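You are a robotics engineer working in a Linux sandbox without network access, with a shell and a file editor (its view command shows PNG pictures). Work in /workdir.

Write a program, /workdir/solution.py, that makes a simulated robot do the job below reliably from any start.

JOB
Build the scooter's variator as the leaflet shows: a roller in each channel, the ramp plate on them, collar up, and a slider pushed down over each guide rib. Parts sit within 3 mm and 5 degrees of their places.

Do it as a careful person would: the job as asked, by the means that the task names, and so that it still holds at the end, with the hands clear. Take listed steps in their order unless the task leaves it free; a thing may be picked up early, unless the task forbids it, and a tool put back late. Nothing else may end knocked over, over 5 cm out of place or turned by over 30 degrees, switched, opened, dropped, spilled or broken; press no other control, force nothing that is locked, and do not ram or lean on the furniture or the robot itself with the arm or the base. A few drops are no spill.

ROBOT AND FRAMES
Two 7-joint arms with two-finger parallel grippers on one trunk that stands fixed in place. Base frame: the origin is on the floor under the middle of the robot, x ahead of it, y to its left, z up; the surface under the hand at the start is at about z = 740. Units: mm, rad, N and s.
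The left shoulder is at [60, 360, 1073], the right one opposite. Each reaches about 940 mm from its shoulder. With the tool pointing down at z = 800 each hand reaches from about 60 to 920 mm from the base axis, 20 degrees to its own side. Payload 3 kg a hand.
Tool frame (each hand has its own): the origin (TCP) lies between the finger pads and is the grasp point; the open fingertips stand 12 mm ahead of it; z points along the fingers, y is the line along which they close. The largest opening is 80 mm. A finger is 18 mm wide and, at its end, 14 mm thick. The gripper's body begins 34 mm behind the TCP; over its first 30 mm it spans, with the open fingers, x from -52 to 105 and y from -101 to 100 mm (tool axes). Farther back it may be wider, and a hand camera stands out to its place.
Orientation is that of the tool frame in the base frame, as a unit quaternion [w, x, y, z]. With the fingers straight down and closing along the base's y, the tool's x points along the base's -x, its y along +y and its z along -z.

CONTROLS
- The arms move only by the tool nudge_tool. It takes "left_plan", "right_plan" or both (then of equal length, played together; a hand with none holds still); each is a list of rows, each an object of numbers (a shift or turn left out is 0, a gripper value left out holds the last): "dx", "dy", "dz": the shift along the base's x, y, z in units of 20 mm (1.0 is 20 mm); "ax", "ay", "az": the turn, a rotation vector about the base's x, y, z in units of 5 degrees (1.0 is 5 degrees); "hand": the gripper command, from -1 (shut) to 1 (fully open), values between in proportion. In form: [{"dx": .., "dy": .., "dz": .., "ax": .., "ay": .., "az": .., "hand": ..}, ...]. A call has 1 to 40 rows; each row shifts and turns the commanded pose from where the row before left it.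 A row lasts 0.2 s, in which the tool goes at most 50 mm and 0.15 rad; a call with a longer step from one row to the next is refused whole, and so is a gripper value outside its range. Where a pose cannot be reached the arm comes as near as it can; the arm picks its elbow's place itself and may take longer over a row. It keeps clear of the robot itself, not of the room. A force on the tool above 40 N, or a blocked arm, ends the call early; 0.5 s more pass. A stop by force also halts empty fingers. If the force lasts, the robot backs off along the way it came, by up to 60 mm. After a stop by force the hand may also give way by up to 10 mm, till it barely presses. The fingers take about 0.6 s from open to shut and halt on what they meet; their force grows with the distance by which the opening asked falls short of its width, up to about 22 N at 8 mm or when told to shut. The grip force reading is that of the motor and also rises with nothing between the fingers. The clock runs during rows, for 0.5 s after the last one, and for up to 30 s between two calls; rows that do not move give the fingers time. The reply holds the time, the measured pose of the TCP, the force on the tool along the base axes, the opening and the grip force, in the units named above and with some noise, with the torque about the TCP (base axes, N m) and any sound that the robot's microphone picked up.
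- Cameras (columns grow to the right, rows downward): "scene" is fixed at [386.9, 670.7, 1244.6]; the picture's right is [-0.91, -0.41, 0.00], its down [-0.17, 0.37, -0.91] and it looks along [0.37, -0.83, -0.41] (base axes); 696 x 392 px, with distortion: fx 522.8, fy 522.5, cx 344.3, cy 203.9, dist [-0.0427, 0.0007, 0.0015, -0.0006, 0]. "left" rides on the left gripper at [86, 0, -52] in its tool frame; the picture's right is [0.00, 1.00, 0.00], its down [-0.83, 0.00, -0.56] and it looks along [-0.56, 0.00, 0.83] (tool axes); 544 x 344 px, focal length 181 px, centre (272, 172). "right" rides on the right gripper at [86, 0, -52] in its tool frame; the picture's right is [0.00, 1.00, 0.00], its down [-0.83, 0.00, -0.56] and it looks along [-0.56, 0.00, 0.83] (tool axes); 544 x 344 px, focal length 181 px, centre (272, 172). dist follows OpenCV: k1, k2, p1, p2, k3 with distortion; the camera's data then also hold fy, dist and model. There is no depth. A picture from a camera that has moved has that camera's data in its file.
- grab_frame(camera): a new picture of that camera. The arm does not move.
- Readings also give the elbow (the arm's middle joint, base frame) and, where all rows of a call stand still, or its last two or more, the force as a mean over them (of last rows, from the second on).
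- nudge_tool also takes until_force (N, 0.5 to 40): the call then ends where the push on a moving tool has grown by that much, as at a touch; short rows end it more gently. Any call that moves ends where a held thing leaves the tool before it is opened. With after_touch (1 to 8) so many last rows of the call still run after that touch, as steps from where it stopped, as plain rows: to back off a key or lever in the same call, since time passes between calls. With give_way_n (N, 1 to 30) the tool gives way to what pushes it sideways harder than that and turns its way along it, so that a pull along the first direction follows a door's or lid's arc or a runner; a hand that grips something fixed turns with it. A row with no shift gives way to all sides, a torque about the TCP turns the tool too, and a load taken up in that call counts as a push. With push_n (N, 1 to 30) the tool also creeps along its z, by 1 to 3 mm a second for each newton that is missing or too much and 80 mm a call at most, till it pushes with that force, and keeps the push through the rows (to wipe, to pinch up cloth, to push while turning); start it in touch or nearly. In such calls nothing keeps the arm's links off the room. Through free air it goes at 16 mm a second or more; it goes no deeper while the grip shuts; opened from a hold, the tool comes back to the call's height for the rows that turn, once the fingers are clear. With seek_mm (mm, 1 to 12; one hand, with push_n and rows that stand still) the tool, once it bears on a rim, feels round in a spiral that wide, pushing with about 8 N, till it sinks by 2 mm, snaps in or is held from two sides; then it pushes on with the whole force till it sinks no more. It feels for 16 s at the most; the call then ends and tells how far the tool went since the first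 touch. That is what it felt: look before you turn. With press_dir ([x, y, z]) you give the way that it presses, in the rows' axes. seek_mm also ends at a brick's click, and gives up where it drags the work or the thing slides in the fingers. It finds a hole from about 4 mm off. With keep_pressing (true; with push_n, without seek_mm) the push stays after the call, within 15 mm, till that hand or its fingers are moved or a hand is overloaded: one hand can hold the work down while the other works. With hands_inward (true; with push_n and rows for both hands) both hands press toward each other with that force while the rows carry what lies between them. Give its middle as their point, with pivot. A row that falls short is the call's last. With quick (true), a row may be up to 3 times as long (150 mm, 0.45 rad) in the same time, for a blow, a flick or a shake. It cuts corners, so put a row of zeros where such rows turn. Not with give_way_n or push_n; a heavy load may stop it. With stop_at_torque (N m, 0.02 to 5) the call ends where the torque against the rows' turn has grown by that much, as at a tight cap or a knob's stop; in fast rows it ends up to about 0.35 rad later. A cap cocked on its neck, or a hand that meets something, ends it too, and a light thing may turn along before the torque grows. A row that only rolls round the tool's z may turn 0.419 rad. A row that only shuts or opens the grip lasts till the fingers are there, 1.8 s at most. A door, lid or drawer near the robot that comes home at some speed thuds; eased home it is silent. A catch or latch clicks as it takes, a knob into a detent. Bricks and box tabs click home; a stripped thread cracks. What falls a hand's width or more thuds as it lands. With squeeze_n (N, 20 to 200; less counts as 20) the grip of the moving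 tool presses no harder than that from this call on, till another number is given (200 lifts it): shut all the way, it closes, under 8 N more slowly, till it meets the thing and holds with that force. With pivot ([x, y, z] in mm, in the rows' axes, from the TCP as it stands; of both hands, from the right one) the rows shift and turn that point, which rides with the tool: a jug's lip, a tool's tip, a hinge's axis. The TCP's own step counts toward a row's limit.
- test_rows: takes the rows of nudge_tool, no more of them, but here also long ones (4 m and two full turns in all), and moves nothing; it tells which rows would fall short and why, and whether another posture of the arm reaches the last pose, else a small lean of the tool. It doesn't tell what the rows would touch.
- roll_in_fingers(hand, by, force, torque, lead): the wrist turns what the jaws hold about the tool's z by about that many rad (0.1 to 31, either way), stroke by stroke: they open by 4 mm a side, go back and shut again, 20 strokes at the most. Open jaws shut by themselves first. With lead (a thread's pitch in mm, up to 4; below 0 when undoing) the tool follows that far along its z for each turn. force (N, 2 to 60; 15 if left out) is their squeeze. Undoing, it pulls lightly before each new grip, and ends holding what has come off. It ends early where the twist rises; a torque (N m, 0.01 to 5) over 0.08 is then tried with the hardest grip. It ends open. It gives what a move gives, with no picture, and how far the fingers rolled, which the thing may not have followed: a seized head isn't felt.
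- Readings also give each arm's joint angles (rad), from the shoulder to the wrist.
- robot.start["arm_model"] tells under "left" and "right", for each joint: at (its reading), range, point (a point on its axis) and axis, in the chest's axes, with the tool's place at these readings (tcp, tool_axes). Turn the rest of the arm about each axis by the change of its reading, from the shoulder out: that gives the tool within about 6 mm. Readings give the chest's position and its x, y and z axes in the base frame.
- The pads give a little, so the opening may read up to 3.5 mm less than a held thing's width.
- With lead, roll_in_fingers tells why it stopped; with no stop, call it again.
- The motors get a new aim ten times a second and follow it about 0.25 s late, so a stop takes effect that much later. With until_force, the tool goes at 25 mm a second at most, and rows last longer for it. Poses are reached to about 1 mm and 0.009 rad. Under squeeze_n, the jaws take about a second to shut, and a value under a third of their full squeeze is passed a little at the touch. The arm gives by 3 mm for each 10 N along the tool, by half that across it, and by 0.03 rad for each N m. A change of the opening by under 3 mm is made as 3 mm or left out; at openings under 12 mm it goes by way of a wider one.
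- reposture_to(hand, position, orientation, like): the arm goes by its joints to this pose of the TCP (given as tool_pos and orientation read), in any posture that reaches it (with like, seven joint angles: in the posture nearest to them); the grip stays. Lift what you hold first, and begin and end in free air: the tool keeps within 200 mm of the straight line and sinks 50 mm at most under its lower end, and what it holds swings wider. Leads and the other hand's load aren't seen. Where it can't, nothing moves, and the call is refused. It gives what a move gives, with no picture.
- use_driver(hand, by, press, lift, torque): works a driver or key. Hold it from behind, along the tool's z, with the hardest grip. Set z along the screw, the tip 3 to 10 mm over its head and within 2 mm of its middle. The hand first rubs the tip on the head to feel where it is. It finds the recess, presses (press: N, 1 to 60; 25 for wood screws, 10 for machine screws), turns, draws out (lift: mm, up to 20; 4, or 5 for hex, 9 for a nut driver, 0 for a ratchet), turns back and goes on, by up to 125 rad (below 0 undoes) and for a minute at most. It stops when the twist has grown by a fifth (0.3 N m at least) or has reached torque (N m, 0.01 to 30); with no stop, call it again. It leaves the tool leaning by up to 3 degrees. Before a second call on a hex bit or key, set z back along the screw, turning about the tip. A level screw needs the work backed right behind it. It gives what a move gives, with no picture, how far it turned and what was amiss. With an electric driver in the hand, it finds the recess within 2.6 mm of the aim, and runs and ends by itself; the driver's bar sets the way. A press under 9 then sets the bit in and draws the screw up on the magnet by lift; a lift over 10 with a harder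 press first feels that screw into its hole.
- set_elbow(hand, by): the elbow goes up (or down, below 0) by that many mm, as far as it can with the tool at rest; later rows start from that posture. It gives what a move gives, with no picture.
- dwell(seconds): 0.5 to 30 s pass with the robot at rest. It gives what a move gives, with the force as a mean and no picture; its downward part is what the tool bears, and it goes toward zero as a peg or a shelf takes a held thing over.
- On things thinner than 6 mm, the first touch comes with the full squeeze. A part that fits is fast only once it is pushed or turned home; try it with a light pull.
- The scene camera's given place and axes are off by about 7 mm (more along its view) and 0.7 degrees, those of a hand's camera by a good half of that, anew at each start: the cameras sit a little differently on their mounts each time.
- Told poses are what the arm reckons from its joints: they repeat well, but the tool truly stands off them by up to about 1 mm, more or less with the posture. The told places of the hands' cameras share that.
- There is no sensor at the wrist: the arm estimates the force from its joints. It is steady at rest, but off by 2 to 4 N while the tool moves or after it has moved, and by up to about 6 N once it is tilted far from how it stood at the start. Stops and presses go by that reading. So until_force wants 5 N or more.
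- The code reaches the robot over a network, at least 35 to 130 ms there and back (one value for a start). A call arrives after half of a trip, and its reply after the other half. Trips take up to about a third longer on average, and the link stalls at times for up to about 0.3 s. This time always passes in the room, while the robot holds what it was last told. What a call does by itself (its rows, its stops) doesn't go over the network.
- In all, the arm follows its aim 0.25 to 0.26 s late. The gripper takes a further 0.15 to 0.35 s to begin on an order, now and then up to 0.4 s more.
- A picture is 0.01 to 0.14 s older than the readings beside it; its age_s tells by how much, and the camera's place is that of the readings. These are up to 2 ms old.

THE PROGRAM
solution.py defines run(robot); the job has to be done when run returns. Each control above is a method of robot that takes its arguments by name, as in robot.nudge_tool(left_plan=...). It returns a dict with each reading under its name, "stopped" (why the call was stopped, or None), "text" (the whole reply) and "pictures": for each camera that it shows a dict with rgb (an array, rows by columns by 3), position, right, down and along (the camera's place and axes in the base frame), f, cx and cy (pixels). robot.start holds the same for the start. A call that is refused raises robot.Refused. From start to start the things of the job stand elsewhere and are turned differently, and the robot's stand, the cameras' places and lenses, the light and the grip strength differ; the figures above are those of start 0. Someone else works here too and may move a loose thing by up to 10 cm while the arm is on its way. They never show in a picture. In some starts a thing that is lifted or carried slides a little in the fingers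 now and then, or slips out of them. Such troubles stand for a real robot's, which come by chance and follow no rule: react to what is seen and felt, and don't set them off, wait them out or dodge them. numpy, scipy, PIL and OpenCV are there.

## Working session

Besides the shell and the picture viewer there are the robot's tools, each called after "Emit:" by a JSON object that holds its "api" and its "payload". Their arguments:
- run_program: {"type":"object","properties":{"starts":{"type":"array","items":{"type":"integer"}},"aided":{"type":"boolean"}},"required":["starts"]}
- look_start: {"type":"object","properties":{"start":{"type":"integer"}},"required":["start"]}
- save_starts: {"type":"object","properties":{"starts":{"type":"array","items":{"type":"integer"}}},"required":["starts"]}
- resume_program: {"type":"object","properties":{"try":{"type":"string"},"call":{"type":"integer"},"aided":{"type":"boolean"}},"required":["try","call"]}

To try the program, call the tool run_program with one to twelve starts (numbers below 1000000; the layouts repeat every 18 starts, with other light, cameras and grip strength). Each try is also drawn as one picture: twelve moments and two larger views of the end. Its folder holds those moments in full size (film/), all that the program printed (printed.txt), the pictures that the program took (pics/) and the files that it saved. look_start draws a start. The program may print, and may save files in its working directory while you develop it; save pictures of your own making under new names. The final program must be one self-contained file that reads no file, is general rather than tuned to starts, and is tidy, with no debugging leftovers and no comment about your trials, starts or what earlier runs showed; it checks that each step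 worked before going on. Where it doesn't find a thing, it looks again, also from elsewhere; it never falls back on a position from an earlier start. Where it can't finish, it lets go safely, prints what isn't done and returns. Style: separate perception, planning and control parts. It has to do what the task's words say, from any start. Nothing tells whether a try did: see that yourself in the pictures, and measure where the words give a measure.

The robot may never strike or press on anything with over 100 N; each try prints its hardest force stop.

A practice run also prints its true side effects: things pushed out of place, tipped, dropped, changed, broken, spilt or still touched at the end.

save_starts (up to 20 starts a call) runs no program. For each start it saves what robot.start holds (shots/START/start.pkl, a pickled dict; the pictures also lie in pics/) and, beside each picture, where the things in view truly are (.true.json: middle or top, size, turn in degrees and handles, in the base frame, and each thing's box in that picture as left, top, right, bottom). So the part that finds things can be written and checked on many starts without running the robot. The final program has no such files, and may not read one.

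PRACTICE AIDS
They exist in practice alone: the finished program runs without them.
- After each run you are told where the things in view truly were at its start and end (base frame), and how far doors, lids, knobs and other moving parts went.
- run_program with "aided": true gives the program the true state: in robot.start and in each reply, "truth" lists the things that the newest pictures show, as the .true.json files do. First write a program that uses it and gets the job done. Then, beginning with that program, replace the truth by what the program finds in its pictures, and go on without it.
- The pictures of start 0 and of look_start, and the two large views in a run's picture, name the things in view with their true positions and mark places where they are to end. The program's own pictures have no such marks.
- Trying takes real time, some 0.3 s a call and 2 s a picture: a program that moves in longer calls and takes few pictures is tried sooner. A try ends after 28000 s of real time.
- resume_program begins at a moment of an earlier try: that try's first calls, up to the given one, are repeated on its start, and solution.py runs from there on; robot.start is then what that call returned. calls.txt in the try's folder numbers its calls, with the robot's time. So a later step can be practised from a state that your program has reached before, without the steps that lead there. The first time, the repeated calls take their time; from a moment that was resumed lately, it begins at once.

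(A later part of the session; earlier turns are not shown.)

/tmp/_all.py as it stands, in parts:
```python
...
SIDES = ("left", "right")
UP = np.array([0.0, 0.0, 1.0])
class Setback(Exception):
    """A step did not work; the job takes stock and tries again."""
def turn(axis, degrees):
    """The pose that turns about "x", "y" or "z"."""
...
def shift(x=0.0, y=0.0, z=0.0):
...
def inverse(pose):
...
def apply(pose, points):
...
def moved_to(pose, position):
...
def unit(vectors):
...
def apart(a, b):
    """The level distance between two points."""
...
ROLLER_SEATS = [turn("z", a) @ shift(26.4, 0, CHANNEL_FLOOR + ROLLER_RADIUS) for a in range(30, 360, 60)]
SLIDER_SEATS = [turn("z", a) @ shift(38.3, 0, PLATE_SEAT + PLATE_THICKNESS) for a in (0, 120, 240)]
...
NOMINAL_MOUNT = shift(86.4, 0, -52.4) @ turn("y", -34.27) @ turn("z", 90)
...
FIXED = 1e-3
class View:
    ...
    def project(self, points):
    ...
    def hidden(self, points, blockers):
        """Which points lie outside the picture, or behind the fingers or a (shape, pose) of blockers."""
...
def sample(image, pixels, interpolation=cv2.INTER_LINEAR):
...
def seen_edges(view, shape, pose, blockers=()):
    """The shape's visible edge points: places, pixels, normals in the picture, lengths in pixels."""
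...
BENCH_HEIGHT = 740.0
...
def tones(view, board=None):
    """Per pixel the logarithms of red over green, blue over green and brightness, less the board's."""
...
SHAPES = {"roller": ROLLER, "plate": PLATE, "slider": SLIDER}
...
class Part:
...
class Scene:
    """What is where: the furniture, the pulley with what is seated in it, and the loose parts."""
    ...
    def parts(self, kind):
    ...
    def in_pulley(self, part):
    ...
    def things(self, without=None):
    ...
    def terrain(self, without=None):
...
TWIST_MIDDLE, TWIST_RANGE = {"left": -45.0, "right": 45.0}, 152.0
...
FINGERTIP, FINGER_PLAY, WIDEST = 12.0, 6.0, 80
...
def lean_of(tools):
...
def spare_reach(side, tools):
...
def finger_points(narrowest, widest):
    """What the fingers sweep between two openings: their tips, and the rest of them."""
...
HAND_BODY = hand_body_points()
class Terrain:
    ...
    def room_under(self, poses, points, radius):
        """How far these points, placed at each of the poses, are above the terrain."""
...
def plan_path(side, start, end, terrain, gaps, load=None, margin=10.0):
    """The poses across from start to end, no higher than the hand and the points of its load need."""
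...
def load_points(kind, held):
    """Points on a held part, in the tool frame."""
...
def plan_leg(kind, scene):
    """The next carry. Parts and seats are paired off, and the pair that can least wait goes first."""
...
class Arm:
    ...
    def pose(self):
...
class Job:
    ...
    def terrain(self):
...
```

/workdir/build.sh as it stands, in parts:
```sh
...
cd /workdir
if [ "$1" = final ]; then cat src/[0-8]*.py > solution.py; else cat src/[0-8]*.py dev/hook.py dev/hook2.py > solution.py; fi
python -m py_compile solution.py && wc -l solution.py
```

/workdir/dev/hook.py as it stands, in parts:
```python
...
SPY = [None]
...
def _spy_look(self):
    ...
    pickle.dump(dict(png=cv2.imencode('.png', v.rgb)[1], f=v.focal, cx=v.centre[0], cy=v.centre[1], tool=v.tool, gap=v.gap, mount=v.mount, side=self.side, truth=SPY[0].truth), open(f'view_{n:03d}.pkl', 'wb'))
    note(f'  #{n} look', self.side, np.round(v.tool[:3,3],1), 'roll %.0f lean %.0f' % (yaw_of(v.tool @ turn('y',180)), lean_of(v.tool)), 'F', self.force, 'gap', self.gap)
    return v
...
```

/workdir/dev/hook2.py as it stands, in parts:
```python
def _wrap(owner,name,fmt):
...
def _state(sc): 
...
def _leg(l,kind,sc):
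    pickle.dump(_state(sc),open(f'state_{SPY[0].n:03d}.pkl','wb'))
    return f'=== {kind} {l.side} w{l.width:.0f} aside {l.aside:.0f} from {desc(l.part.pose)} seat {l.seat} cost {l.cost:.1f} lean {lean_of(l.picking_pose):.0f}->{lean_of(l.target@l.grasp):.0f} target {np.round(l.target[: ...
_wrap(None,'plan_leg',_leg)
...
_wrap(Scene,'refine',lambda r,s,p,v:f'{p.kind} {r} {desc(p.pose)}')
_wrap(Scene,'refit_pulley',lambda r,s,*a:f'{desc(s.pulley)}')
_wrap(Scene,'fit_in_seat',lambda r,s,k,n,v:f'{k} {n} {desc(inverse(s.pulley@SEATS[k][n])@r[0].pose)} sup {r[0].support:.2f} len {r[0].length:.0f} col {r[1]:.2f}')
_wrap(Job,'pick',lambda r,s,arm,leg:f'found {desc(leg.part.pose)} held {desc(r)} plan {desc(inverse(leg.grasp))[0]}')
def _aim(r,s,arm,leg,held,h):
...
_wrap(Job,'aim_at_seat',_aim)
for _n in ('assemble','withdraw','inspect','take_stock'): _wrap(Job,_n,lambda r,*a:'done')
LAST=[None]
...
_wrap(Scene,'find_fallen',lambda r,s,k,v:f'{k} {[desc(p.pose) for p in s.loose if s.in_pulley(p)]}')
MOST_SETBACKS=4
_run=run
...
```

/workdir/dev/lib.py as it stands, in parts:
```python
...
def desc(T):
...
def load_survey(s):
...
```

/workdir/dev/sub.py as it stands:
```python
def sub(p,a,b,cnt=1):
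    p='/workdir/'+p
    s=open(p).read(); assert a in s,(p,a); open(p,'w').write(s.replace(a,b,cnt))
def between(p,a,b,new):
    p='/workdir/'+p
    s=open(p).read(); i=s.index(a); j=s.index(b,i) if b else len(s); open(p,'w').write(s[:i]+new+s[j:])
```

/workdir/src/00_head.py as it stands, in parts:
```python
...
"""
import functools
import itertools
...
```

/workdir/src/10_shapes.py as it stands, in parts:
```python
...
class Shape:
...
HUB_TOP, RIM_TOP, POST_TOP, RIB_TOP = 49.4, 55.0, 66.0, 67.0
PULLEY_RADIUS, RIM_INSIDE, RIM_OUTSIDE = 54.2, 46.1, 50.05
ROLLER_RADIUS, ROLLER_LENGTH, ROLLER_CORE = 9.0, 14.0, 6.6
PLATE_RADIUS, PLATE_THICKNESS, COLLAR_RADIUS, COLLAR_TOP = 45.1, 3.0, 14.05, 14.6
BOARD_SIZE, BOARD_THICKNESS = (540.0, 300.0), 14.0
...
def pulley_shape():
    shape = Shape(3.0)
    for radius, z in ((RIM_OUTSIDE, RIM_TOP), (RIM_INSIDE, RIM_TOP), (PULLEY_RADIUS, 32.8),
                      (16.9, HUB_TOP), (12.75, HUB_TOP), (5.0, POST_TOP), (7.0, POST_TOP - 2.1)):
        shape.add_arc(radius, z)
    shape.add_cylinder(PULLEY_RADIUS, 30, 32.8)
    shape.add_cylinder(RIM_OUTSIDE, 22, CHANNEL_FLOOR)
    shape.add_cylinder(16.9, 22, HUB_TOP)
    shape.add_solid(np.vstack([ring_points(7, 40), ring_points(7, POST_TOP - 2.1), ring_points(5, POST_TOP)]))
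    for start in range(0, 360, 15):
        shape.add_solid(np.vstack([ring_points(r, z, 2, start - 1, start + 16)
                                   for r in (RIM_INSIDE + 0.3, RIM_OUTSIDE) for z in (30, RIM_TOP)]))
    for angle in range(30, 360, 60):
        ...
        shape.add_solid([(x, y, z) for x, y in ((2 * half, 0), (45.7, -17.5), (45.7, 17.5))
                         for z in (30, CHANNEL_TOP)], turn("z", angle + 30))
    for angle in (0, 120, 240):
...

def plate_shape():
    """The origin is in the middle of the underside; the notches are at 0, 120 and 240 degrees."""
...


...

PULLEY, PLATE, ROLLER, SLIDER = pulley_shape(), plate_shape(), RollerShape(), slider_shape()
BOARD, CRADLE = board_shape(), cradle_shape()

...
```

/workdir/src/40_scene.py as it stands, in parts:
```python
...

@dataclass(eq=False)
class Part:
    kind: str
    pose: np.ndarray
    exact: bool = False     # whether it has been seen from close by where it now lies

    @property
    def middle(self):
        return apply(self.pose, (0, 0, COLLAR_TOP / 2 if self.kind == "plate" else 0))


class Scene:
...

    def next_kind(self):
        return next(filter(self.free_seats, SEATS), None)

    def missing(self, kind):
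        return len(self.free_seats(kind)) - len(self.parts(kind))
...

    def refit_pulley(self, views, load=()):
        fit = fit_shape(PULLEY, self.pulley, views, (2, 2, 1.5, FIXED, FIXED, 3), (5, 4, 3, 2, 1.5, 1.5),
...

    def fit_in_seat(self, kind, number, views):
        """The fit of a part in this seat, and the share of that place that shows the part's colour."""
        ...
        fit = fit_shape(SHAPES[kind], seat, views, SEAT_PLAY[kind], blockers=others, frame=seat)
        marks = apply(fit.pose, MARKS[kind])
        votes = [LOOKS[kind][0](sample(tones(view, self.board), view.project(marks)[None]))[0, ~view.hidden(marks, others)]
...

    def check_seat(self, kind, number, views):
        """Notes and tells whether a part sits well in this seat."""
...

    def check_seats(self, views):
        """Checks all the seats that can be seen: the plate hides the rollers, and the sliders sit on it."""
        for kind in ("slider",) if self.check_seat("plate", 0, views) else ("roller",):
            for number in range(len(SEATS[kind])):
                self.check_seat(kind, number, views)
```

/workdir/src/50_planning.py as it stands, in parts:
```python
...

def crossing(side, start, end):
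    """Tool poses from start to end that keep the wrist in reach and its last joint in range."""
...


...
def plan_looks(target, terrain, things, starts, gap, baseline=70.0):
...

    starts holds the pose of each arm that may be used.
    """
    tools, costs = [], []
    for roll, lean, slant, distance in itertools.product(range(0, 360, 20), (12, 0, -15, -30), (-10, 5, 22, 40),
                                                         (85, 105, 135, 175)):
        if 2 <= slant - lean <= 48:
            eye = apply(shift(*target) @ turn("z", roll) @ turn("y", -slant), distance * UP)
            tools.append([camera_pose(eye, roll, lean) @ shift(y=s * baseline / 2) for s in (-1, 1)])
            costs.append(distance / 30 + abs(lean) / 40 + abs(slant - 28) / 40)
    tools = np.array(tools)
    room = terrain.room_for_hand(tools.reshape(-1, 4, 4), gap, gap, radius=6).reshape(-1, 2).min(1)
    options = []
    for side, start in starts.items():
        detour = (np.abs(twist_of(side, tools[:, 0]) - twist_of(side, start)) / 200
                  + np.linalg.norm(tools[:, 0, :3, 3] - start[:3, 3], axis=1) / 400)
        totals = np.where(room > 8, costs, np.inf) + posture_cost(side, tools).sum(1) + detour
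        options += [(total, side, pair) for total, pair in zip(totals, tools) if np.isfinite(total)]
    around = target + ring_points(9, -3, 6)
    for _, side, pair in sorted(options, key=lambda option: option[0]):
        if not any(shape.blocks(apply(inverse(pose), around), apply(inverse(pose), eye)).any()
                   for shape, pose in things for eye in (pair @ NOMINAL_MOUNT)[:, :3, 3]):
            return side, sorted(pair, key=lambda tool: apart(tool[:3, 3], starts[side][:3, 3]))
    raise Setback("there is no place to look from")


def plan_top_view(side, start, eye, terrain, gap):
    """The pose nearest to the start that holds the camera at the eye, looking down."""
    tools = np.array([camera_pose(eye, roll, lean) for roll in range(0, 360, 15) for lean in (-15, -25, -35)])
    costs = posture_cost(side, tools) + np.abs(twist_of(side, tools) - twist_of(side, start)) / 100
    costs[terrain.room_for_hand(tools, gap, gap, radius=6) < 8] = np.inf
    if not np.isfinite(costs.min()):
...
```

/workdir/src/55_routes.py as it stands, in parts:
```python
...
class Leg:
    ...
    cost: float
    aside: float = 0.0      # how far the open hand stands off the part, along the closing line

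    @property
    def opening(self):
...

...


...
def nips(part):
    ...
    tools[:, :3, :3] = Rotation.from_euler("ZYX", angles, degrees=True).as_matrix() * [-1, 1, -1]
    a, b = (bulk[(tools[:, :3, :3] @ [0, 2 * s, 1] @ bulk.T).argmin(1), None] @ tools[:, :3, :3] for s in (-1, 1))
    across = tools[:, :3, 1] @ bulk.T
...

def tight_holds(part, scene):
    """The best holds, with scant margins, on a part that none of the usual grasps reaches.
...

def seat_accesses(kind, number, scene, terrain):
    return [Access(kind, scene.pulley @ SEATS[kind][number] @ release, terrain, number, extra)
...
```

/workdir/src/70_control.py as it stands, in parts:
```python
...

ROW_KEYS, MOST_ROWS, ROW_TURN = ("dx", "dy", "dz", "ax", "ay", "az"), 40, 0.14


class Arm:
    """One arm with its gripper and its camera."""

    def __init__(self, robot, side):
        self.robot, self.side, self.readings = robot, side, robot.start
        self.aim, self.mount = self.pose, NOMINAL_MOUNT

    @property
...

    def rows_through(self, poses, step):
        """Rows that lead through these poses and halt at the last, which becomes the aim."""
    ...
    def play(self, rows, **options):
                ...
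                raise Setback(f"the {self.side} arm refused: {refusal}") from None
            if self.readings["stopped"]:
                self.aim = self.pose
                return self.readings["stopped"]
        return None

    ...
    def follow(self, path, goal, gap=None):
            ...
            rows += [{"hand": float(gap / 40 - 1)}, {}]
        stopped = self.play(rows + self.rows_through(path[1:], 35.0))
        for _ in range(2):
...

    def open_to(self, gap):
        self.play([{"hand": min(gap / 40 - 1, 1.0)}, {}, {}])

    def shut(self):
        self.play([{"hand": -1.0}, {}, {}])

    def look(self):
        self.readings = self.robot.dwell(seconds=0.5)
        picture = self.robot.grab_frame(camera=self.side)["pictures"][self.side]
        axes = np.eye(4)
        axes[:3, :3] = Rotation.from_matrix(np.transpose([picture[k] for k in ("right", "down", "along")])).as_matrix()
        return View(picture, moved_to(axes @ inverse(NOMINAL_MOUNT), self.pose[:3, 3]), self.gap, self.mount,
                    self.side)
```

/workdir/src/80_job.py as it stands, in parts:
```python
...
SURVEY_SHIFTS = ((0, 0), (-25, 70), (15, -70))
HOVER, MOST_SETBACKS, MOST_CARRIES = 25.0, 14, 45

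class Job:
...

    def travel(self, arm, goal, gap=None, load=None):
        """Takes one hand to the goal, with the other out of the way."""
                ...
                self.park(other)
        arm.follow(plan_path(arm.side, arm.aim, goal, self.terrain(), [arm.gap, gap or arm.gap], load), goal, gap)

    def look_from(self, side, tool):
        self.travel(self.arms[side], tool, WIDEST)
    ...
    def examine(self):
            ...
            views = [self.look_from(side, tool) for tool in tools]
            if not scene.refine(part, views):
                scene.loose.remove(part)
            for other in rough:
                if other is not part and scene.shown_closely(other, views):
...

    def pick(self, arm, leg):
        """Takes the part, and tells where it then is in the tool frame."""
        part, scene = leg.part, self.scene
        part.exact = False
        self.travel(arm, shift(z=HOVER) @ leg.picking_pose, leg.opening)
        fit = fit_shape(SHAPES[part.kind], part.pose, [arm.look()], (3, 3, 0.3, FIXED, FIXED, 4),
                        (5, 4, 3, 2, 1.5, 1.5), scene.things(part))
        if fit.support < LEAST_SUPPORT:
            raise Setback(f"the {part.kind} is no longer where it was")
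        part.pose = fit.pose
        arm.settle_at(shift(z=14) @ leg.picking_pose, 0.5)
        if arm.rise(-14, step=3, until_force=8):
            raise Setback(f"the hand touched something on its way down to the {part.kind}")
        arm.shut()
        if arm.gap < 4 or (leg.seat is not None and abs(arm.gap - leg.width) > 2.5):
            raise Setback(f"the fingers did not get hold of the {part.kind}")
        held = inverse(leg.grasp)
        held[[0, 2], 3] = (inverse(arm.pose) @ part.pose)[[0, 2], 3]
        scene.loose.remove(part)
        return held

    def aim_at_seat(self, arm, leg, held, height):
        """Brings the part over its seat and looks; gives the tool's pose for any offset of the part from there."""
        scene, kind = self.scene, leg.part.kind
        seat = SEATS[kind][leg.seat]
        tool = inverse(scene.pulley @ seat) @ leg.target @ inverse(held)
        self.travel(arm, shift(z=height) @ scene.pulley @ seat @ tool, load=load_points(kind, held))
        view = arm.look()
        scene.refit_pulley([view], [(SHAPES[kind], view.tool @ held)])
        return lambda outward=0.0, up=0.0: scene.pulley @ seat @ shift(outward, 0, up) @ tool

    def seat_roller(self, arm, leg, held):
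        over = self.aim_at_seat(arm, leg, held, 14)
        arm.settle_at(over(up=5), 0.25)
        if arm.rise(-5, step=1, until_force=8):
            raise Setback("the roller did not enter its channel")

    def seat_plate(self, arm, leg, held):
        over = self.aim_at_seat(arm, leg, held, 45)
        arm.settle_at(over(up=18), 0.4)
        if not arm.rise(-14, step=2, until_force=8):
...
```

View /workdir/pics/a.png

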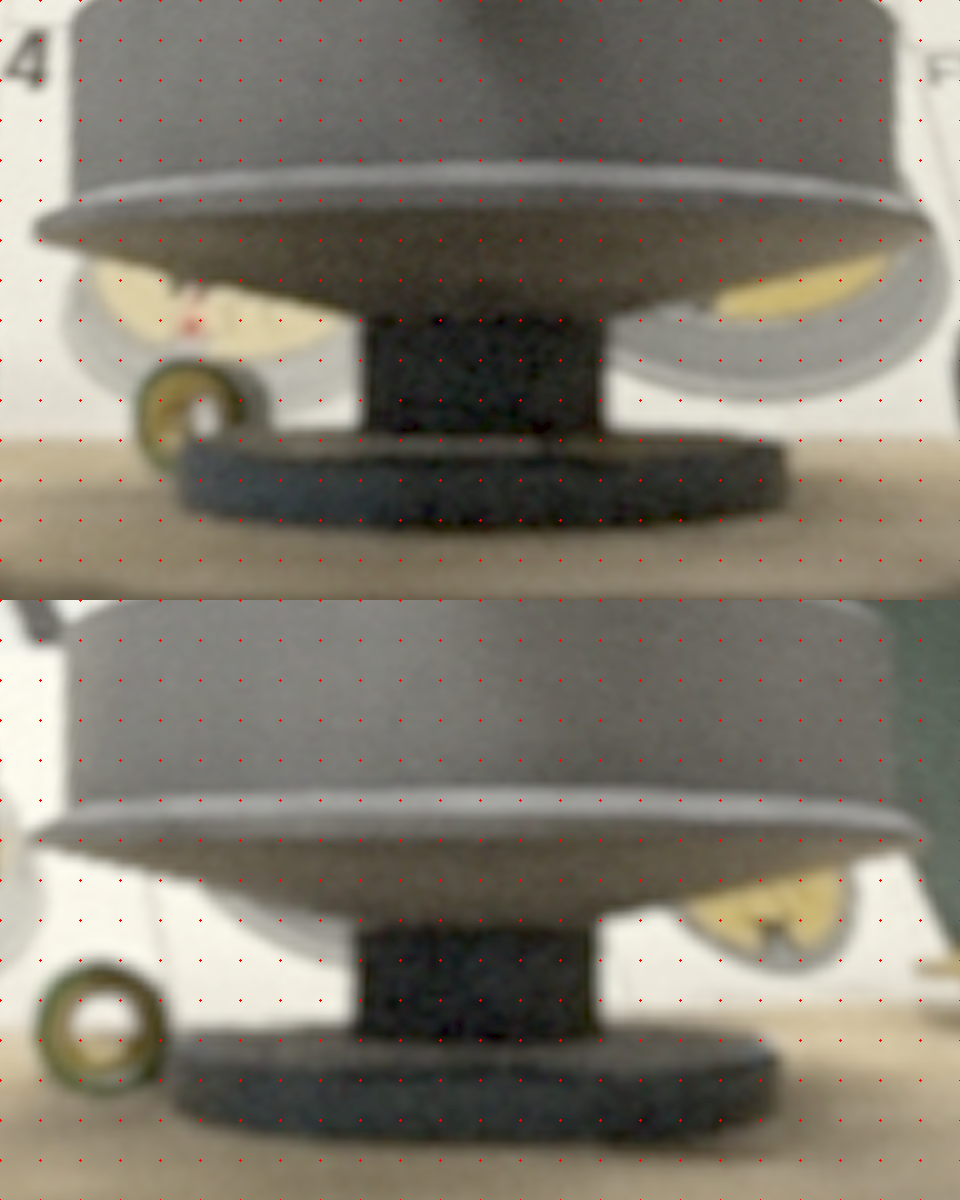

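```bash
cd /workdir/dev; cat t15.py; cat > e.py <<'EOF'
from sub import *
sub('src/10_shapes.py',"""PULLEY_RADIUS, RIM_INSIDE, RIM_OUTSIDE = 54.2, 46.1, 50.05
""","""PULLEY_RADIUS, RIM_INSIDE, RIM_OUTSIDE = 54.2, 46.1, 50.05
EAVES_HEIGHT, EAVES_SLOPE = 32.8, 0.25      # the pulley's underside is a cone, which overhangs its pedestal
""")
sub('src/10_shapes.py',"(PULLEY_RADIUS, 32.8),","(PULLEY_RADIUS, EAVES_HEIGHT),")
sub('src/10_shapes.py',"""    shape.add_cylinder(PULLEY_RADIUS, 30, 32.8)
    shape.add_cylinder(RIM_OUTSIDE, 22, CHANNEL_FLOOR)
    shape.add_cylinder(16.9, 22, HUB_TOP)
""","""    shape.add_solid(np.vstack([ring_points(RIM_OUTSIDE, CHANNEL_FLOOR), ring_points(PULLEY_RADIUS, EAVES_HEIGHT),
                               ring_points(15, EAVES_HEIGHT - EAVES_SLOPE * (PULLEY_RADIUS - 15))]))
    shape.add_cylinder(37, 0, 8)
    shape.add_cylinder(16.9, 8, HUB_TOP)
""")
sub('src/10_shapes.py',"for z in (30, RIM_TOP)]","for z in (33, RIM_TOP)]")
sub('src/10_shapes.py',"for z in (30, CHANNEL_TOP)]","for z in (33, CHANNEL_TOP)]")
sub('src/10_shapes.py',"""def plate_shape():""","""def pedestal_shape():
    shape = Shape(3.0)
    shape.add_cylinder(37, 0, 8)
    shape.add_cylinder(15, 8, 24)
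    return shape


def plate_shape():""")
sub('src/10_shapes.py',"""    shape.add_cylinder(37, 0, 8)
    shape.add_cylinder(16.9, 8, HUB_TOP)
""","""    shape.add_cylinder(16.9, 24, HUB_TOP)
    for corners in PEDESTAL.corners:
        shape.add_solid(corners)
""")
sub('src/10_shapes.py',"""PULLEY, PLATE, ROLLER, SLIDER = pulley_shape(), plate_shape(), RollerShape(), slider_shape()
BOARD, CRADLE = board_shape(), cradle_shape()""","""BOARD, CRADLE, PEDESTAL = board_shape(), cradle_shape(), pedestal_shape()
PULLEY, PLATE, ROLLER, SLIDER = pulley_shape(), plate_shape(), RollerShape(), slider_shape()""")

sub('src/50_planning.py',"""def crossing(side, start, end):""",'''class HollowTerrain(Terrain):
    """The terrain as it is for what comes in from the side, and so may pass under the pulley's eaves."""

    def __init__(self, things, beneath, pulley):
        super().__init__(things, beneath)
        self.foot = pulley[:3, 3]
        self.floor = Terrain([(PEDESTAL, pulley)] + [(shape, pose) for shape, pose in things
                                                     if pose[2, 3] < self.foot[2] + EAVES_HEIGHT and shape is not PULLEY],
                             beneath)

    def height(self, points, radius=0):
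        x, y, z = np.moveaxis(points - self.foot, -1, 0)
        under = z + radius + 1 < EAVES_HEIGHT - EAVES_SLOPE * np.maximum(PULLEY_RADIUS - np.hypot(x, y), 0)
        return np.where(under, self.floor.height(points, radius), super().height(points, radius))


def crossing(side, start, end):''')
between('src/50_planning.py','''    tools, costs = [], []
    for roll, lean, slant''','def plan_top_view','''    tools, costs = [], []
    for roll, lean, slant, distance in itertools.product(range(0, 360, 20), (24, 12, 0, -15, -30), (-10, 5, 22, 40, 58),
                                                         (85, 105, 135, 175)):
        if 2 <= slant - lean <= 48:
            eye = apply(shift(*target) @ turn("z", roll) @ turn("y", -slant), distance * UP)
            tools.append([camera_pose(eye, roll, lean) @ shift(y=s * baseline / 2) for s in (-1, 1)])
            costs.append(distance / 30 + abs(lean) / 40 + abs(slant - 28) / 40)
    tools = np.array(tools)
    room = terrain.room_for_hand(tools.reshape(-1, 4, 4), gap, gap, radius=6).reshape(-1, 2).min(1)
    options = []
    for side, start in starts.items():
        detour = (np.abs(twist_of(side, tools[:, 0]) - twist_of(side, start)) / 200
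                  + np.linalg.norm(tools[:, 0, :3, 3] - start[:3, 3], axis=1) / 400)
        totals = np.where(room > 8, costs, np.inf) + posture_cost(side, tools).sum(1) + detour
        options += [(total, side, pair) for total, pair in zip(totals, tools) if np.isfinite(total)]
    around, best = target + ring_points(9, -3, 6), (np.inf, None, [])
    screens = [(shape, inverse(pose)) for shape, pose in things if apart(pose[:3, 3], target) < 150]
    for total, side, pair in sorted(options, key=lambda option: option[0]):
        if total >= best[0]:
            break
        for eye in (pair @ NOMINAL_MOUNT)[:, :3, 3]:
            total += 4 * np.any([shape.blocks(apply(back, around), apply(back, eye)) for shape, back in screens], 0).mean()
        if total < best[0]:
            best = total, side, sorted(pair, key=lambda tool: apart(tool[:3, 3], starts[side][:3, 3]))
    return best[1:]


''')
sub('src/50_planning.py','''    starts holds the pose of each arm that may be used.
''','''    starts holds the pose of each arm. Where no look is possible, there are no poses.
''')
EOF
python e.py
```

```text
from lib import *
import time
for s,p,yaw in ((11,(860,-20),-97),(16,(869,42),-125),(10,(887,-46),-33)):
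    V,C,truth,yp=load_survey(s); sc=Scene(V)
    sc.stands=[(CRADLE,shift(x,yp+y,768)@turn('z',90)) for x in (719,799) for y in (95,150,205)]
    sc.seated={('plate',0):SEATS['plate'][0],**{('slider',i):SLIDER_SEATS[i] for i in (0,1,2)}}
    part=Part('slider',shift(*p,762.5)@turn('z',yaw)); sc.loose=[part]
    for seated in (True,False):
        if not seated: sc.seated={('plate',0):SEATS['plate'][0]}
        t=time.time(); H=sorted(tight_holds(part,sc),key=lambda l:l.cost); print(s,seated,len(H),'%.1fs'%(time.time()-t))
        for l in H[:3]:
            T=l.picking_pose
            print('   ',l.side,'cost %.1f w %.1f aside %.1f'%(l.cost,l.width,l.aside),np.round(Rotation.from_matrix(T[:3,:3]*[-1,1,-1]).as_euler('ZYX',degrees=True)),apply(inverse(T),part.pose[:3,3]+[0,0,8.5]).round(1),'spare %.1f room %.1f'%(spare_reach(l.side,T),sc.terrain().room_under(T[None],HAND_BODY,2)[0]),flush=True)
    l=fetching_leg(part,sc); print('   ',l and (l.side,l.width,l.aside,l.opening,desc(l.target)))
```

```bash
cd /workdir/dev; cat > e.py <<'EOF'
from sub import *
sub('src/55_routes.py',"@ [0, 2 * s, 1] @","@ [0, 4.5 * s, 1] @")
sub('src/55_routes.py',"""    aside: float = 0.0      # how far the open hand stands off the part, along the closing line
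""","""    aside: float = 0.0      # how far the open hand stands off the part, along the closing line
    way_out: tuple = (0.0, 0.0, 0.0)    # the level move from the picking pose to where the hand can rise
""")
between('src/55_routes.py','def tight_holds','def seat_accesses','''def way_out(leg, scene, hollow, solid):
    """The shortest level move, across the closing line, that frees hand and part from under the pulley's eaves."""
    tool, lift = leg.picking_pose, shift(z=3)
    way = unit(np.cross(tool[:3, 1], UP))
    way *= np.copysign(1, way @ (tool - scene.pulley)[:3, 3])
    poses = np.array([shift(*(length * way)) @ tool for length in range(0, 61, 6)])
    hand = np.vstack([HAND_BODY, *finger_points(round(leg.opening), round(leg.opening))])
    load = load_points(leg.part.kind, inverse(leg.grasp))
    passable = (hollow.room_under(poses, hand, 0) > -0.5) & (hollow.room_under(lift @ poses, load, 0) > 0)
    passable[0] = True
    free = solid.room_under(lift @ poses, np.vstack([hand, load]), 0) > -(3 * scene.in_pulley(leg.part))
    ends = np.nonzero(free & np.logical_and.accumulate(passable))[0]
    return None if not len(ends) else way * (6 * ends[0] + 4 * (ends[0] > 0))


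def tight_holds(part, scene):
    """The best holds, with scant margins, on a part that none of the usual grasps reaches.

    Where only one finger gets near, the hand stands aside and sweeps the part in as it shuts.
    """
    whole, rest = (HollowTerrain(scene.things(without), scene.ground, scene.pulley) for without in (None, part))
    solid = scene.terrain(part)
    centred, widths = nips(part)
    for opening, way, bite in itertools.product((ceil_to(widths.min() + 12, 2), 44, 60, WIDEST), (-1, 1), (3, 5, 8, 12)):
        asides = way * (opening - FINGER_PLAY + 1 - widths) / 2
        tools = centred.copy()
        tools[:, :3, 3] += asides[:, None] * tools[:, :3, 1] + bite * tools[:, :3, 2]
        spares = np.array([np.where(np.abs(twist_of(side, tools)) < TWIST_RANGE, spare_reach(side, tools), 0)
                           for side in SIDES])
        margins = np.where(way * asides > 0, spares.max(0), 0)
        margins[np.random.permutation(np.nonzero(margins > 1)[0])[MOST_TRIED:]] = 0
        for terrain, points, radius, grace in ((rest, HAND_BODY[::25], 2, 0), (rest, HAND_BODY[::5], 2, 0),
                                               (whole, np.vstack(finger_points(opening, opening))[::5], 0, 1.5),
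                                               (rest, finger_points(12, opening)[0][::9], 1, 2), (rest, HAND_BODY, 2, 0)):
            left = margins > 1
            margins[left] = np.minimum(margins[left], terrain.room_under(tools[left], points, radius) + grace)
        costs = (np.maximum(0, 6 - margins) + 14 / bite + np.abs(asides) / 20 + 5 * np.abs(tools[:, 2, 1]) + widths / 6
                 + np.abs(lean_of(tools)) / 40 + np.random.uniform(0, 0.4, len(tools)))
        for i in np.nonzero(margins > 1)[0][np.argsort(costs[margins > 1])[:8]]:
            grasp = inverse(part.pose) @ centred[i] @ shift(z=bite)
            leg = Leg(part, SIDES[spares[:, i].argmax()], widths[i], np.eye(4), grasp, None, None, costs[i], asides[i])
            leg.way_out = way_out(leg, scene, rest, solid)
            if leg.way_out is not None and spare_reach(leg.side, shift(*leg.way_out) @ tools[i]) > 1:
                yield leg


def first_fetching_leg(parts, scene):
    """A carry that takes one of these parts out of a tight spot and sets it down in the open."""
    for part in parts:
        terrain = scene.terrain(part)
        depth = part.pose[2, 3] - apply(part.pose, np.vstack(SHAPES[part.kind].corners))[:, 2].min()
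        for leg in sorted(tight_holds(part, scene), key=lambda leg: leg.cost):
            for place in free_spots(scene, terrain, ROOM_TO_REST[part.kind]):
                leg.target = moved_to(part.pose, place + depth * UP)
                tools = (leg.target @ leg.grasp)[None]
                if np.isfinite(posture_cost(leg.side, tools)) and terrain.room_for_hand(tools, 10, 36, 0) > 0:
                    return leg
    raise Setback(f"there is no way to take hold of the {parts[0].kind}")


''')
sub('src/55_routes.py',"(ceil_to(widths.min() + 12, 2), 44, 60, WIDEST)","(round(widths.min()) + 12, 46, 62, WIDEST)")
EOF
python e.py; cat > t17.py <<'EOF'
from lib import *
import time
V,C,truth,yp=load_survey(3); sc=Scene(V)
sc.stands=[(CRADLE,shift(x,yp+y,768)@turn('z',90)) for x in (719,799) for y in (95,150,205)]
others=[Part('roller',p,True) for _,p in sc.stands]
def rep(part):
    sc.loose=others+[part]
    t=time.time(); H=sorted(tight_holds(part,sc),key=lambda l:l.cost); print(desc(part.pose),len(H),'%.1fs'%(time.time()-t))
    for l in H[:2]:
        T=l.picking_pose
        print('   ',l.side,'cost %.1f w %.1f aside %.1f'%(l.cost,l.width,l.aside),np.round(Rotation.from_matrix(T[:3,:3]*[-1,1,-1]).as_euler('ZYX',degrees=True)),apply(inverse(T),part.pose[:3,3]).round(1),'spare %.1f'%(spare_reach(l.side,T)),l.way_out.round(),flush=True)
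rep(Part('roller',shift(796,-9,763)@turn('z',-99)))
for a in (20,45,70,90,135,180):
    rep(Part('roller',shift(769,-50,763)@turn('z',a)@shift(46)))
EOF
timeout 560 python -u t17.py
```

```text
([796.0, -9.0, 763.0], [-99.0, 0.0, 0.0]) 191 9.3s
    left cost 5.1 w 13.6 aside 13.7 [81. 36. -0.] [ -3.4 -13.7   8.8] spare 12.4 [ 3. 22. -0.]
    left cost 5.1 w 13.6 aside 13.7 [81. 39.  0.] [ -4.1 -13.7   8.8] spare 12.6 [ 3. 22. -0.]
([812.23, -34.27, 763.0], [20.0, 0.0, 0.0]) 0 5.9s
([801.53, -17.47, 763.0], [45.0, 0.0, 0.0]) 2 6.3s
    left cost 15.1 w 20.7 aside 27.1 [78. 36.  3.] [  1.2 -27.1   8.3] spare 2.0 [ 8. 33. -0.]
    left cost 15.4 w 20.7 aside 27.1 [78. 39.  3.] [ -1.4 -27.1   8.1] spare 1.8 [ 8. 33. -0.]
([784.73, -6.77, 763.0], [70.0, 0.0, 0.0]) 197 9.1s
    left cost 5.2 w 14.9 aside 3.1 [72. 24. -3.] [ 2.3 -3.1 12.3] spare 8.9 [ 6. 21. -0.]
    left cost 5.3 w 15.9 aside 2.5 [78. 29.  0.] [ 0.7 -2.5 10.8] spare 7.2 [ 5. 22. -0.]
([769.0, -4.0, 763.0], [90.0, 0.0, 0.0]) 218 10.4s
    left cost 4.8 w 14.5 aside 3.2 [-87. -33.   0.] [ 3.3 -3.2  8.5] spare 41.5 [-1. 22. -0.]
    left cost 4.9 w 14.5 aside 3.2 [87. 36. -0.] [-2.6 -3.2  8.5] spare 39.6 [ 1. 22. -0.]
([736.47, -17.47, 763.0], [135.0, 0.0, 0.0]) 256 11.8s
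    left cost 4.6 w 14.5 aside -3.2 [-42. -33.   0.] [2.9 3.2 8.4] spare 106.8 [-16.  15.  -0.]
    left cost 4.6 w 13.6 aside 3.7 [-45. -33.   0.] [ 3.  -3.7  8.8] spare 104.4 [-16.  16.  -0.]
([723.0, -50.0, 763.0], [180.0, 0.0, 0.0]) 256 11.5s
    right cost 4.6 w 13.6 aside -3.7 [180.  39.   0.] [-4.1  3.7  8.8] spare 147.0 [-22.   0.   0.]
    right cost 4.7 w 13.6 aside 3.7 [180.  44.   0.] [-2.3 -3.7  8.8] spare 154.5 [-22.   0.   0.]
```

```bash
cd /workdir/dev; cat > e.py <<'EOF'
from sub import *
# ---- control
sub('src/70_control.py',"""        self.aim, self.mount = self.pose, NOMINAL_MOUNT
""","""        self.aim, self.mount, self.load = self.pose, NOMINAL_MOUNT, None
""")
sub('src/70_control.py','''class Arm:
''','''@dataclass
class Load:
    kind: str
    held: np.ndarray        # its pose in the tool frame
    home: np.ndarray        # a pose in which it can be set down


class Arm:
''')
between('src/70_control.py','''    @property
    def force(self):''','    def rows_through','')
sub('src/70_control.py','''            if self.readings["stopped"]:
                self.aim = self.pose
                return self.readings["stopped"]
''','''            stopped = self.readings["stopped"]
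            if self.load and (self.gap < LEAST_GAP or "left the tool" in str(stopped)):
                self.aim, lost, self.load = self.pose, self.load, None
                raise Setback(f"the {lost.kind} slipped out of the fingers")
            if stopped:
                self.aim = self.pose
                return stopped
''')
sub('src/70_control.py','''ROW_KEYS, MOST_ROWS, ROW_TURN = ("dx", "dy", "dz", "ax", "ay", "az"), 40, 0.14
''','''ROW_KEYS, MOST_ROWS, ROW_TURN = ("dx", "dy", "dz", "ax", "ay", "az"), 40, 0.14
EMPTY_STEP, LOADED_STEP, LEAST_GAP = 35.0, 20.0, 4.0
''')
sub('src/70_control.py',"self.rows_through(path[1:], 35.0))","self.rows_through(path[1:], LOADED_STEP if self.load else EMPTY_STEP))")
between('src/70_control.py','    def open_to','    def look','''    def shut(self):
        self.play([{"hand": -1.0}, {}, {}])

    def release(self):
        """Opens the fingers by just enough to free what they hold."""
        self.load = None
        self.play([{"hand": min((self.gap + FINGER_PLAY + 0.5) / 40 - 1, 1.0)}, {}, {}])

''')
# ---- scene
between('src/40_scene.py','    def refit_pulley','    def fit_in_seat','''    def confirm(self, part, view):
        """Fits a part anew in a last view before it is taken, and tells whether it can still be there."""
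        shape, others = SHAPES[part.kind], self.things(part)
        if seen_edges(view, shape, part.pose, others)[3].sum() < 0.6 * seen_edges(view, shape, part.pose)[3].sum() + 1:
            return True
        fit = fit_shape(shape, part.pose, [view], (3, 3, 0.3, FIXED, FIXED, 4), (5, 4, 3, 2, 1.5, 1.5), others)
        part.pose = fit.pose
        return fit.support > LEAST_SUPPORT

    def refit_pulley(self, views, load=()):
        """Fits the pulley anew, since it can turn on its post, and tells whether that worked."""
        def fit_turned(angle):
            return fit_shape(PULLEY, self.pulley @ turn("z", angle), views, (2, 2, 1.5, FIXED, FIXED, 3),
                             (5, 4, 3, 2, 1.5, 1.5), self.things()[1:] + list(load))

        fit = fit_turned(0)
        if fit.support < 0.55:
            turned = max(map(fit_turned, range(-56, 61, 8)), key=lambda other: other.support)
            fit = turned if turned.support > fit.support + 0.05 else fit
        if fit.support > LEAST_SUPPORT:
            self.pulley = fit.pose
        return fit.support > LEAST_SUPPORT

    def colour_share(self, judge, marks, views, blockers):
        """How much of a colour the views show at these points."""
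        votes = [judge(sample(tones(view, self.board), view.project(marks)[None]))[0, ~view.hidden(marks, blockers)]
                 for view in views]
        return np.concatenate(votes).sum() / max(sum(map(len, votes)), len(marks) / 2)

''')
between('src/40_scene.py','''        marks = apply(fit.pose, MARKS[kind])''','    def check_seat(','''        return fit, self.colour_share(LOOKS[kind][0], apply(fit.pose, MARKS[kind]), views, others)

''')
between('src/40_scene.py','    def check_seats',None,'''    def check_seats(self, views):
        """Checks the seats that can be seen: the plate hides the rollers under it, even where it lies askew."""
        if self.check_seat("plate", 0, views):
            for number in range(len(SLIDER_SEATS)):
                self.check_seat("slider", number, views)
            return
        for number, seat in enumerate(ROLLER_SEATS):
            if self.colour_share(is_gold, apply(self.pulley @ seat, MARKS["roller"]), views, [(PULLEY, self.pulley)]) < 0.2:
                self.check_seat("roller", number, views)
''')
sub('src/40_scene.py','''    def next_kind(self):
        return next(filter(self.free_seats, SEATS), None)

''','')
# ---- job
sub('src/80_job.py','HOVER, MOST_SETBACKS, MOST_CARRIES = 25.0, 14, 45','HOVER, MOST_SETBACKS, MOST_IN_A_ROW, MOST_CARRIES = 25.0, 30, 8, 70\nWIGGLES = [[ring_points(radius, 0, 8)[i % 8] for i in range(9)] + [np.zeros(3)] for radius in (1.2, 2.2)]')
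sub('src/80_job.py','''    def travel(self, arm, goal, gap=None, load=None):''','''    def travel(self, arm, goal, gap=None):''')
sub('src/80_job.py','''        arm.follow(plan_path(arm.side, arm.aim, goal, self.terrain(), [arm.gap, gap or arm.gap], load), goal, gap)''',
'''        load = load_points(arm.load.kind, arm.load.held) if arm.load else None
        arm.follow(plan_path(arm.side, arm.aim, goal, self.terrain(), [arm.gap, gap or arm.gap], load), goal, gap)''')
sub('src/80_job.py','''            if not scene.refine(part, views):
                scene.loose.remove(part)
''','''            if not views:
                part.exact = True
                continue
            if not scene.refine(part, views):
                scene.loose.remove(part)
''')
between('src/80_job.py','    def pick(self',None,'''    def pick(self, arm, leg):
        """Comes down beside or over the part, takes it, and lifts it."""
        part, way_out = leg.part, shift(*leg.way_out)
        part.exact = False
        self.travel(arm, shift(z=HOVER) @ way_out @ leg.picking_pose, leg.opening)
        if not self.scene.confirm(part, arm.look()):
            raise Setback(f"the {part.kind} is no longer where it was")
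        arm.settle_at(shift(z=14) @ way_out @ leg.picking_pose, 0.5)
        if arm.rise(-14, step=3, until_force=8):
            raise Setback(f"the hand touched something on its way down to the {part.kind}")
        entry = arm.aim
        try:
            if any(leg.way_out) and arm.move(inverse(way_out) @ entry, step=3, until_force=8):
                raise Setback(f"the hand touched something on its way in to the {part.kind}")
            self.grip(arm, leg)
        finally:
            if any(leg.way_out):
                arm.move(shift(z=2) @ entry, step=3)
        arm.rise(15, step=3)

    def grip(self, arm, leg):
        part = leg.part
        arm.shut()
        if arm.gap < LEAST_GAP or (leg.seat is not None and abs(arm.gap - leg.width) > 2.5):
            arm.release()
            raise Setback(f"the fingers did not get hold of the {part.kind}")
        held = inverse(leg.grasp)
        held[[0, 2], 3] = (inverse(arm.pose) @ part.pose)[[0, 2], 3]
        arm.load = Load(part.kind, held, leg.target if leg.seat is None else part.pose @ leg.turn)
        self.scene.loose.remove(part)

    def aim_at_seat(self, arm, leg, height):
        """Brings the part over its seat and looks; gives the tool's pose for any offset of the part from there."""
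        scene, kind, held = self.scene, arm.load.kind, arm.load.held
        seat = SEATS[kind][leg.seat]
        tool = inverse(scene.pulley @ seat) @ leg.target @ inverse(held)
        self.travel(arm, shift(z=height) @ scene.pulley @ seat @ tool)
        view = arm.look()
        if not scene.refit_pulley([view], [(SHAPES[kind], view.tool @ held)]):
            raise Setback("the pulley does not show as it should")
        return lambda outward=0.0, up=0.0: scene.pulley @ seat @ shift(outward, 0, up) @ tool

    def seat_roller(self, arm, leg):
        over = self.aim_at_seat(arm, leg, 14)
        arm.settle_at(over(up=5), 0.25)
        if arm.rise(-5, step=1, until_force=8):
            raise Setback("the roller did not enter its channel")

    def seat_plate(self, arm, leg):
        over = self.aim_at_seat(arm, leg, 45)
        arm.settle_at(over(up=18), 0.4)
        if not arm.rise(-14, step=2, until_force=8):
            arm.rise(-8, step=0.7, until_force=6)
        if not self.work_down(arm, over(), 2.5):
            raise Setback("the plate did not go down onto the rollers")

    def seat_slider(self, arm, leg):
        """The slider comes down a little inside of the rib, moves out onto it, and is pushed home."""
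        over = self.aim_at_seat(arm, leg, 35)
        arm.settle_at(over(-2.5, 22), 0.4)
        if arm.rise(-11, step=1.5, until_force=8):
            raise Setback("the slider did not go over its rib")
        arm.move(shift(*(over(2.4) - over())[:3, 3]) @ arm.aim, step=1)
        arm.rise(-15, step=1, until_force=12)
        if not self.work_down(arm, over(), 1.0):
            raise Setback("the slider did not go down its rib")

    def work_down(self, arm, home, tolerance):
        """Presses the part down; where it catches short of home, the hand circles a little. Tells if it got there."""
        for wiggle in [[np.zeros(3)], *WIGGLES]:
            pressing = moved_to(arm.aim, np.append(arm.aim[:2, 3], arm.pose[2, 3] - 3))
            arm.move(*(shift(*offset) @ pressing for offset in wiggle), step=1)
            while (height := arm.pose[2, 3] - home[2, 3]) > tolerance:
                arm.move(moved_to(arm.aim, np.append(arm.aim[:2, 3], arm.pose[2, 3] - 3.5)), step=1)
                if arm.pose[2, 3] - home[2, 3] > height - 1:
                    break
            if arm.pose[2, 3] - home[2, 3] <= tolerance:
                return True
        return False

    def set_down(self, arm):
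        """Puts the load on its resting place and lets go."""
        load = arm.load
        goal = shift(z=0.3) @ load.home @ inverse(load.held)
        self.travel(arm, shift(z=15) @ goal)
        arm.settle_at(shift(z=8) @ goal, 0.5)
        arm.rise(-8, step=1, until_force=6)
        self.scene.loose.append(Part(load.kind, load.home))
        arm.release()
        arm.rise(30)

    def carry(self, leg):
        arm, kind = self.arms[leg.side], leg.part.kind
        self.pick(arm, leg)
        if leg.seat is None:
            self.set_down(arm)
            return
        {"roller": self.seat_roller, "plate": self.seat_plate, "slider": self.seat_slider}[kind](arm, leg)
        arm.release()
        arm.rise(30)
        if not self.scene.check_seat(kind, leg.seat, [arm.look()]):
            self.inspect()
            if (kind, leg.seat) not in self.scene.seated:
                raise Setback(f"the {kind} does not sit in its place")

    def withdraw(self, arm):
        """Frees a hand after a setback: what it holds goes back, or else down onto whatever is under it."""
        try:
            if arm.aim[2, 3] < BENCH_HEIGHT + 110:
                arm.rise(25, step=3)
            if arm.load:
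                self.set_down(arm)
        except Setback:
            if arm.load:
                arm.load = None
                arm.move(moved_to(arm.pose, np.append(arm.pose[:2, 3], BENCH_HEIGHT)), step=4, until_force=6)
                arm.release()
                arm.rise(30)

    # The whole

    def assemble(self):
        self.take_stock()
        scene = self.scene
        for kind in filter(scene.free_seats, SEATS):
            while scene.free_seats(kind):
                self.carries += 1
                if self.carries > MOST_CARRIES or not scene.parts(kind):
                    raise Setback(f"no {kind} is to be had")
                self.carry(plan_leg(kind, scene))
                self.examine()
            self.inspect()
            if scene.free_seats(kind):
                raise Setback(f"a {kind} does not sit in its place")

    def undone(self):
        """For each kind of part, how many are not in their places."""
        counts = {kind: len(self.scene.free_seats(kind) if self.scene else SEATS[kind]) for kind in SEATS}
        return {kind: count for kind, count in counts.items() if count}

    def work(self):
        """Builds, and begins anew from what it sees after each setback, as long as that leads somewhere."""
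        left = []
        while len(left) < MOST_SETBACKS and (len(left) < MOST_IN_A_ROW or left[-1] < left[-MOST_IN_A_ROW]):
            try:
                return self.assemble()
            except Setback as setback:
                print(f"Setback: {setback}.")
                left.append(sum(self.undone().values()))
            for arm in self.arms.values():
                with contextlib.suppress(Setback):
                    self.withdraw(arm)


def run(robot):
    job = Job(robot)
    job.work()
    for arm in job.arms.values():
        with contextlib.suppress(Setback):
            job.park(arm)
    undone = ", ".join(f"{count} of {len(SEATS[kind])} {kind}(s)" for kind, count in job.undone().items())
    print(f"Not done; these are not in their places: {undone}." if undone else "The variator is built.")
''')
sub('src/00_head.py','import functools','import contextlib\nimport functools')
sub('dev/hook.py',"'F', self.force, ","")
between('dev/hook2.py',"_wrap(Job,'pick'","for _n in","""_wrap(Job,'grip',lambda r,s,arm,leg:f'found {desc(leg.part.pose)} held {desc(arm.load.held)} plan {desc(inverse(leg.grasp))[0]}')
def _aim(r,s,arm,leg,h):
    v=LAST[0]; k=leg.part.kind; held=arm.load.held
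    f=fit_shape(SHAPES[k],v.tool@held,[v],(2,.3,2,2,6,2),frame=v.tool)
    pickle.dump(dict(held=held,kind=k,seat=leg.seat,**_state(s.scene)),open(f'held_{SPY[0].n:03d}.pkl','wb'))
    return f'in hand {desc(inverse(v.tool)@f.pose@inverse(held)@shift(*held[:3,3]))} vs {desc(held)[0]} sup {f.support:.2f}'
_wrap(Job,'aim_at_seat',_aim)
_wrap(Job,'work_down',lambda r,s,arm,home,t:f'{r} {(arm.pose-home)[:3,3].round(1)}')
_wrap(Scene,'confirm',lambda r,s,p,v:f'{r} {desc(p.pose)}')
""")
sub('dev/hook2.py',"('assemble','withdraw','inspect','take_stock')","('assemble','inspect','take_stock')")
sub('dev/hook2.py',"MOST_SETBACKS=4","MOST_IN_A_ROW=5")
sub('dev/hook2.py',"target {np.round(l.target[:3,3])}'","target {np.round(l.target[:3,3])} way {np.round(l.way_out)}'")
sub('dev/hook2.py',"_wrap(Scene,'refit_pulley',lambda r,s,*a:f'{desc(s.pulley)}')","""_fit=fit_shape; LASTFIT=[None]
def fit_shape(*a,**k):
    LASTFIT[0]=_fit(*a,**k); return LASTFIT[0]
_wrap(Scene,'refit_pulley',lambda r,s,*a:f'{r} {desc(s.pulley)} sup {LASTFIT[0].support:.2f}')""")
sub('dev/hook2.py',"f'{r} {desc(p.pose)}')\nfor","f'{r} {desc(p.pose)} sup {LASTFIT[0].support:.2f}')\nfor")
EOF
python e.py; cd ..; ./build.sh; grep -n "refit_pulley" runs/016_start0/trace.txt | head -30; grep -n -B3 -A8 "did not go down" runs/016_start0/trace.txt | cut -c1-220 | head -60
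```

```text
1889 solution.py
85:refit_pulley ([769.5, -50.0, 754.7], [60.1, -0.0, -0.0]) 
99:refit_pulley ([769.0, -50.0, 754.2], [60.3, -0.0, -0.0]) 
120:refit_pulley ([769.3, -50.2, 754.5], [60.3, -0.0, -0.0]) 
140:refit_pulley ([769.1, -49.9, 754.2], [60.1, -0.0, -0.0]) 
160:refit_pulley ([769.2, -50.0, 754.3], [60.1, -0.0, -0.0]) 
187:refit_pulley ([769.0, -50.0, 754.4], [60.4, -0.0, -0.0]) 
230:refit_pulley ([769.1, -49.7, 754.2], [60.3, -0.0, -0.0]) 
252:refit_pulley ([769.3, -50.1, 754.4], [60.2, -0.0, -0.0]) 
265:refit_pulley ([768.8, -50.0, 754.4], [60.1, -0.0, -0.0]) 
285:refit_pulley ([769.1, -49.9, 754.0], [60.2, -0.0, -0.0]) 
299:refit_pulley ([768.8, -49.9, 754.6], [60.1, -0.0, -0.0]) 
316:refit_pulley ([768.6, -49.1, 753.9], [60.0, -0.0, -0.0]) 
336:refit_pulley ([768.5, -50.3, 754.5], [60.2, -0.0, -0.0]) 
375:refit_pulley ([769.1, -49.8, 754.1], [59.6, -0.0, -0.0]) 
397:refit_pulley ([769.1, -50.3, 754.0], [60.2, -0.0, -0.0]) 
449:refit_pulley ([768.8, -50.1, 754.0], [61.0, -0.0, -0.0]) 
505:refit_pulley ([768.9, -50.2, 754.4], [60.9, -0.0, -0.0]) 
520:refit_pulley ([768.7, -50.0, 754.2], [60.9, -0.0, -0.0]) 
324-  #294 t553.8 r n11 d[0.0, 0.3, -59.1]  {'until_force': 10} -> [862.8, -117.1, 792.5] F[-0.1, 0.0, 1.0] gap 16.6 22.0  
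325-  #295 t555.0 r n3 d[-0.9, 0.0, -7.4]  {'until_force': 8} -> [861.1, -116.9, 784.7] F[-1.8, 1.1, 1.3] gap 16.6 22.4  
326-  #296 t557.5 r n10 d[0.0, 0.0, -8.0]  {'until_force': 6} -> [861.6, -117.3, 776.8] F[-0.8, -0.6, 1.6] gap 16.6 21.8  
327:!! assemble the slider did not go down its rib
328-  #297 t558.9 r n3 d[0.0, 0.0, 0.0] [23.1]  -> [861.6, -117.3, 777.0] F[-0.8, -0.6, 1.6] gap 23.5 0.1  
329-  #298 t560.9 r n7 d[0.0, 0.0, 30.0]   -> [861.2, -117.2, 806.6] F[-0.8, 0.4, -0.5] gap 23.5 0.1  
330-withdraw done 
331-  #299 t564.8 r n12 d[-162.5, 40.1, 37.7] [80.0]  -> [698.8, -78.1, 844.5] F[0.3, -0.5, 2.9] gap 79.7 0.0  
332-  #300 t565.8 r n2 d[-0.1, 1.0, -3.6]  {'until_force': 10} -> [699.0, -76.3, 840.8] F[-0.7, -2.3, 3.4] gap 79.7 0.1  
333-  #302 look right [699.1 -76.4 840.9] roll 180 lean -15 F [-0.7 -2.3  3.4] gap 79.7
334-  #303 t568.7 r n5 d[-0.4, 55.3, 0.0]   -> [698.5, -20.6, 841.0] F[0.7, -1.2, 1.1] gap 79.7 0.2  
335-  #305 look right [698.6 -20.9 840.9] roll 180 lean -15 F [ 0.8 -1.2  1.1] gap 79.7
```

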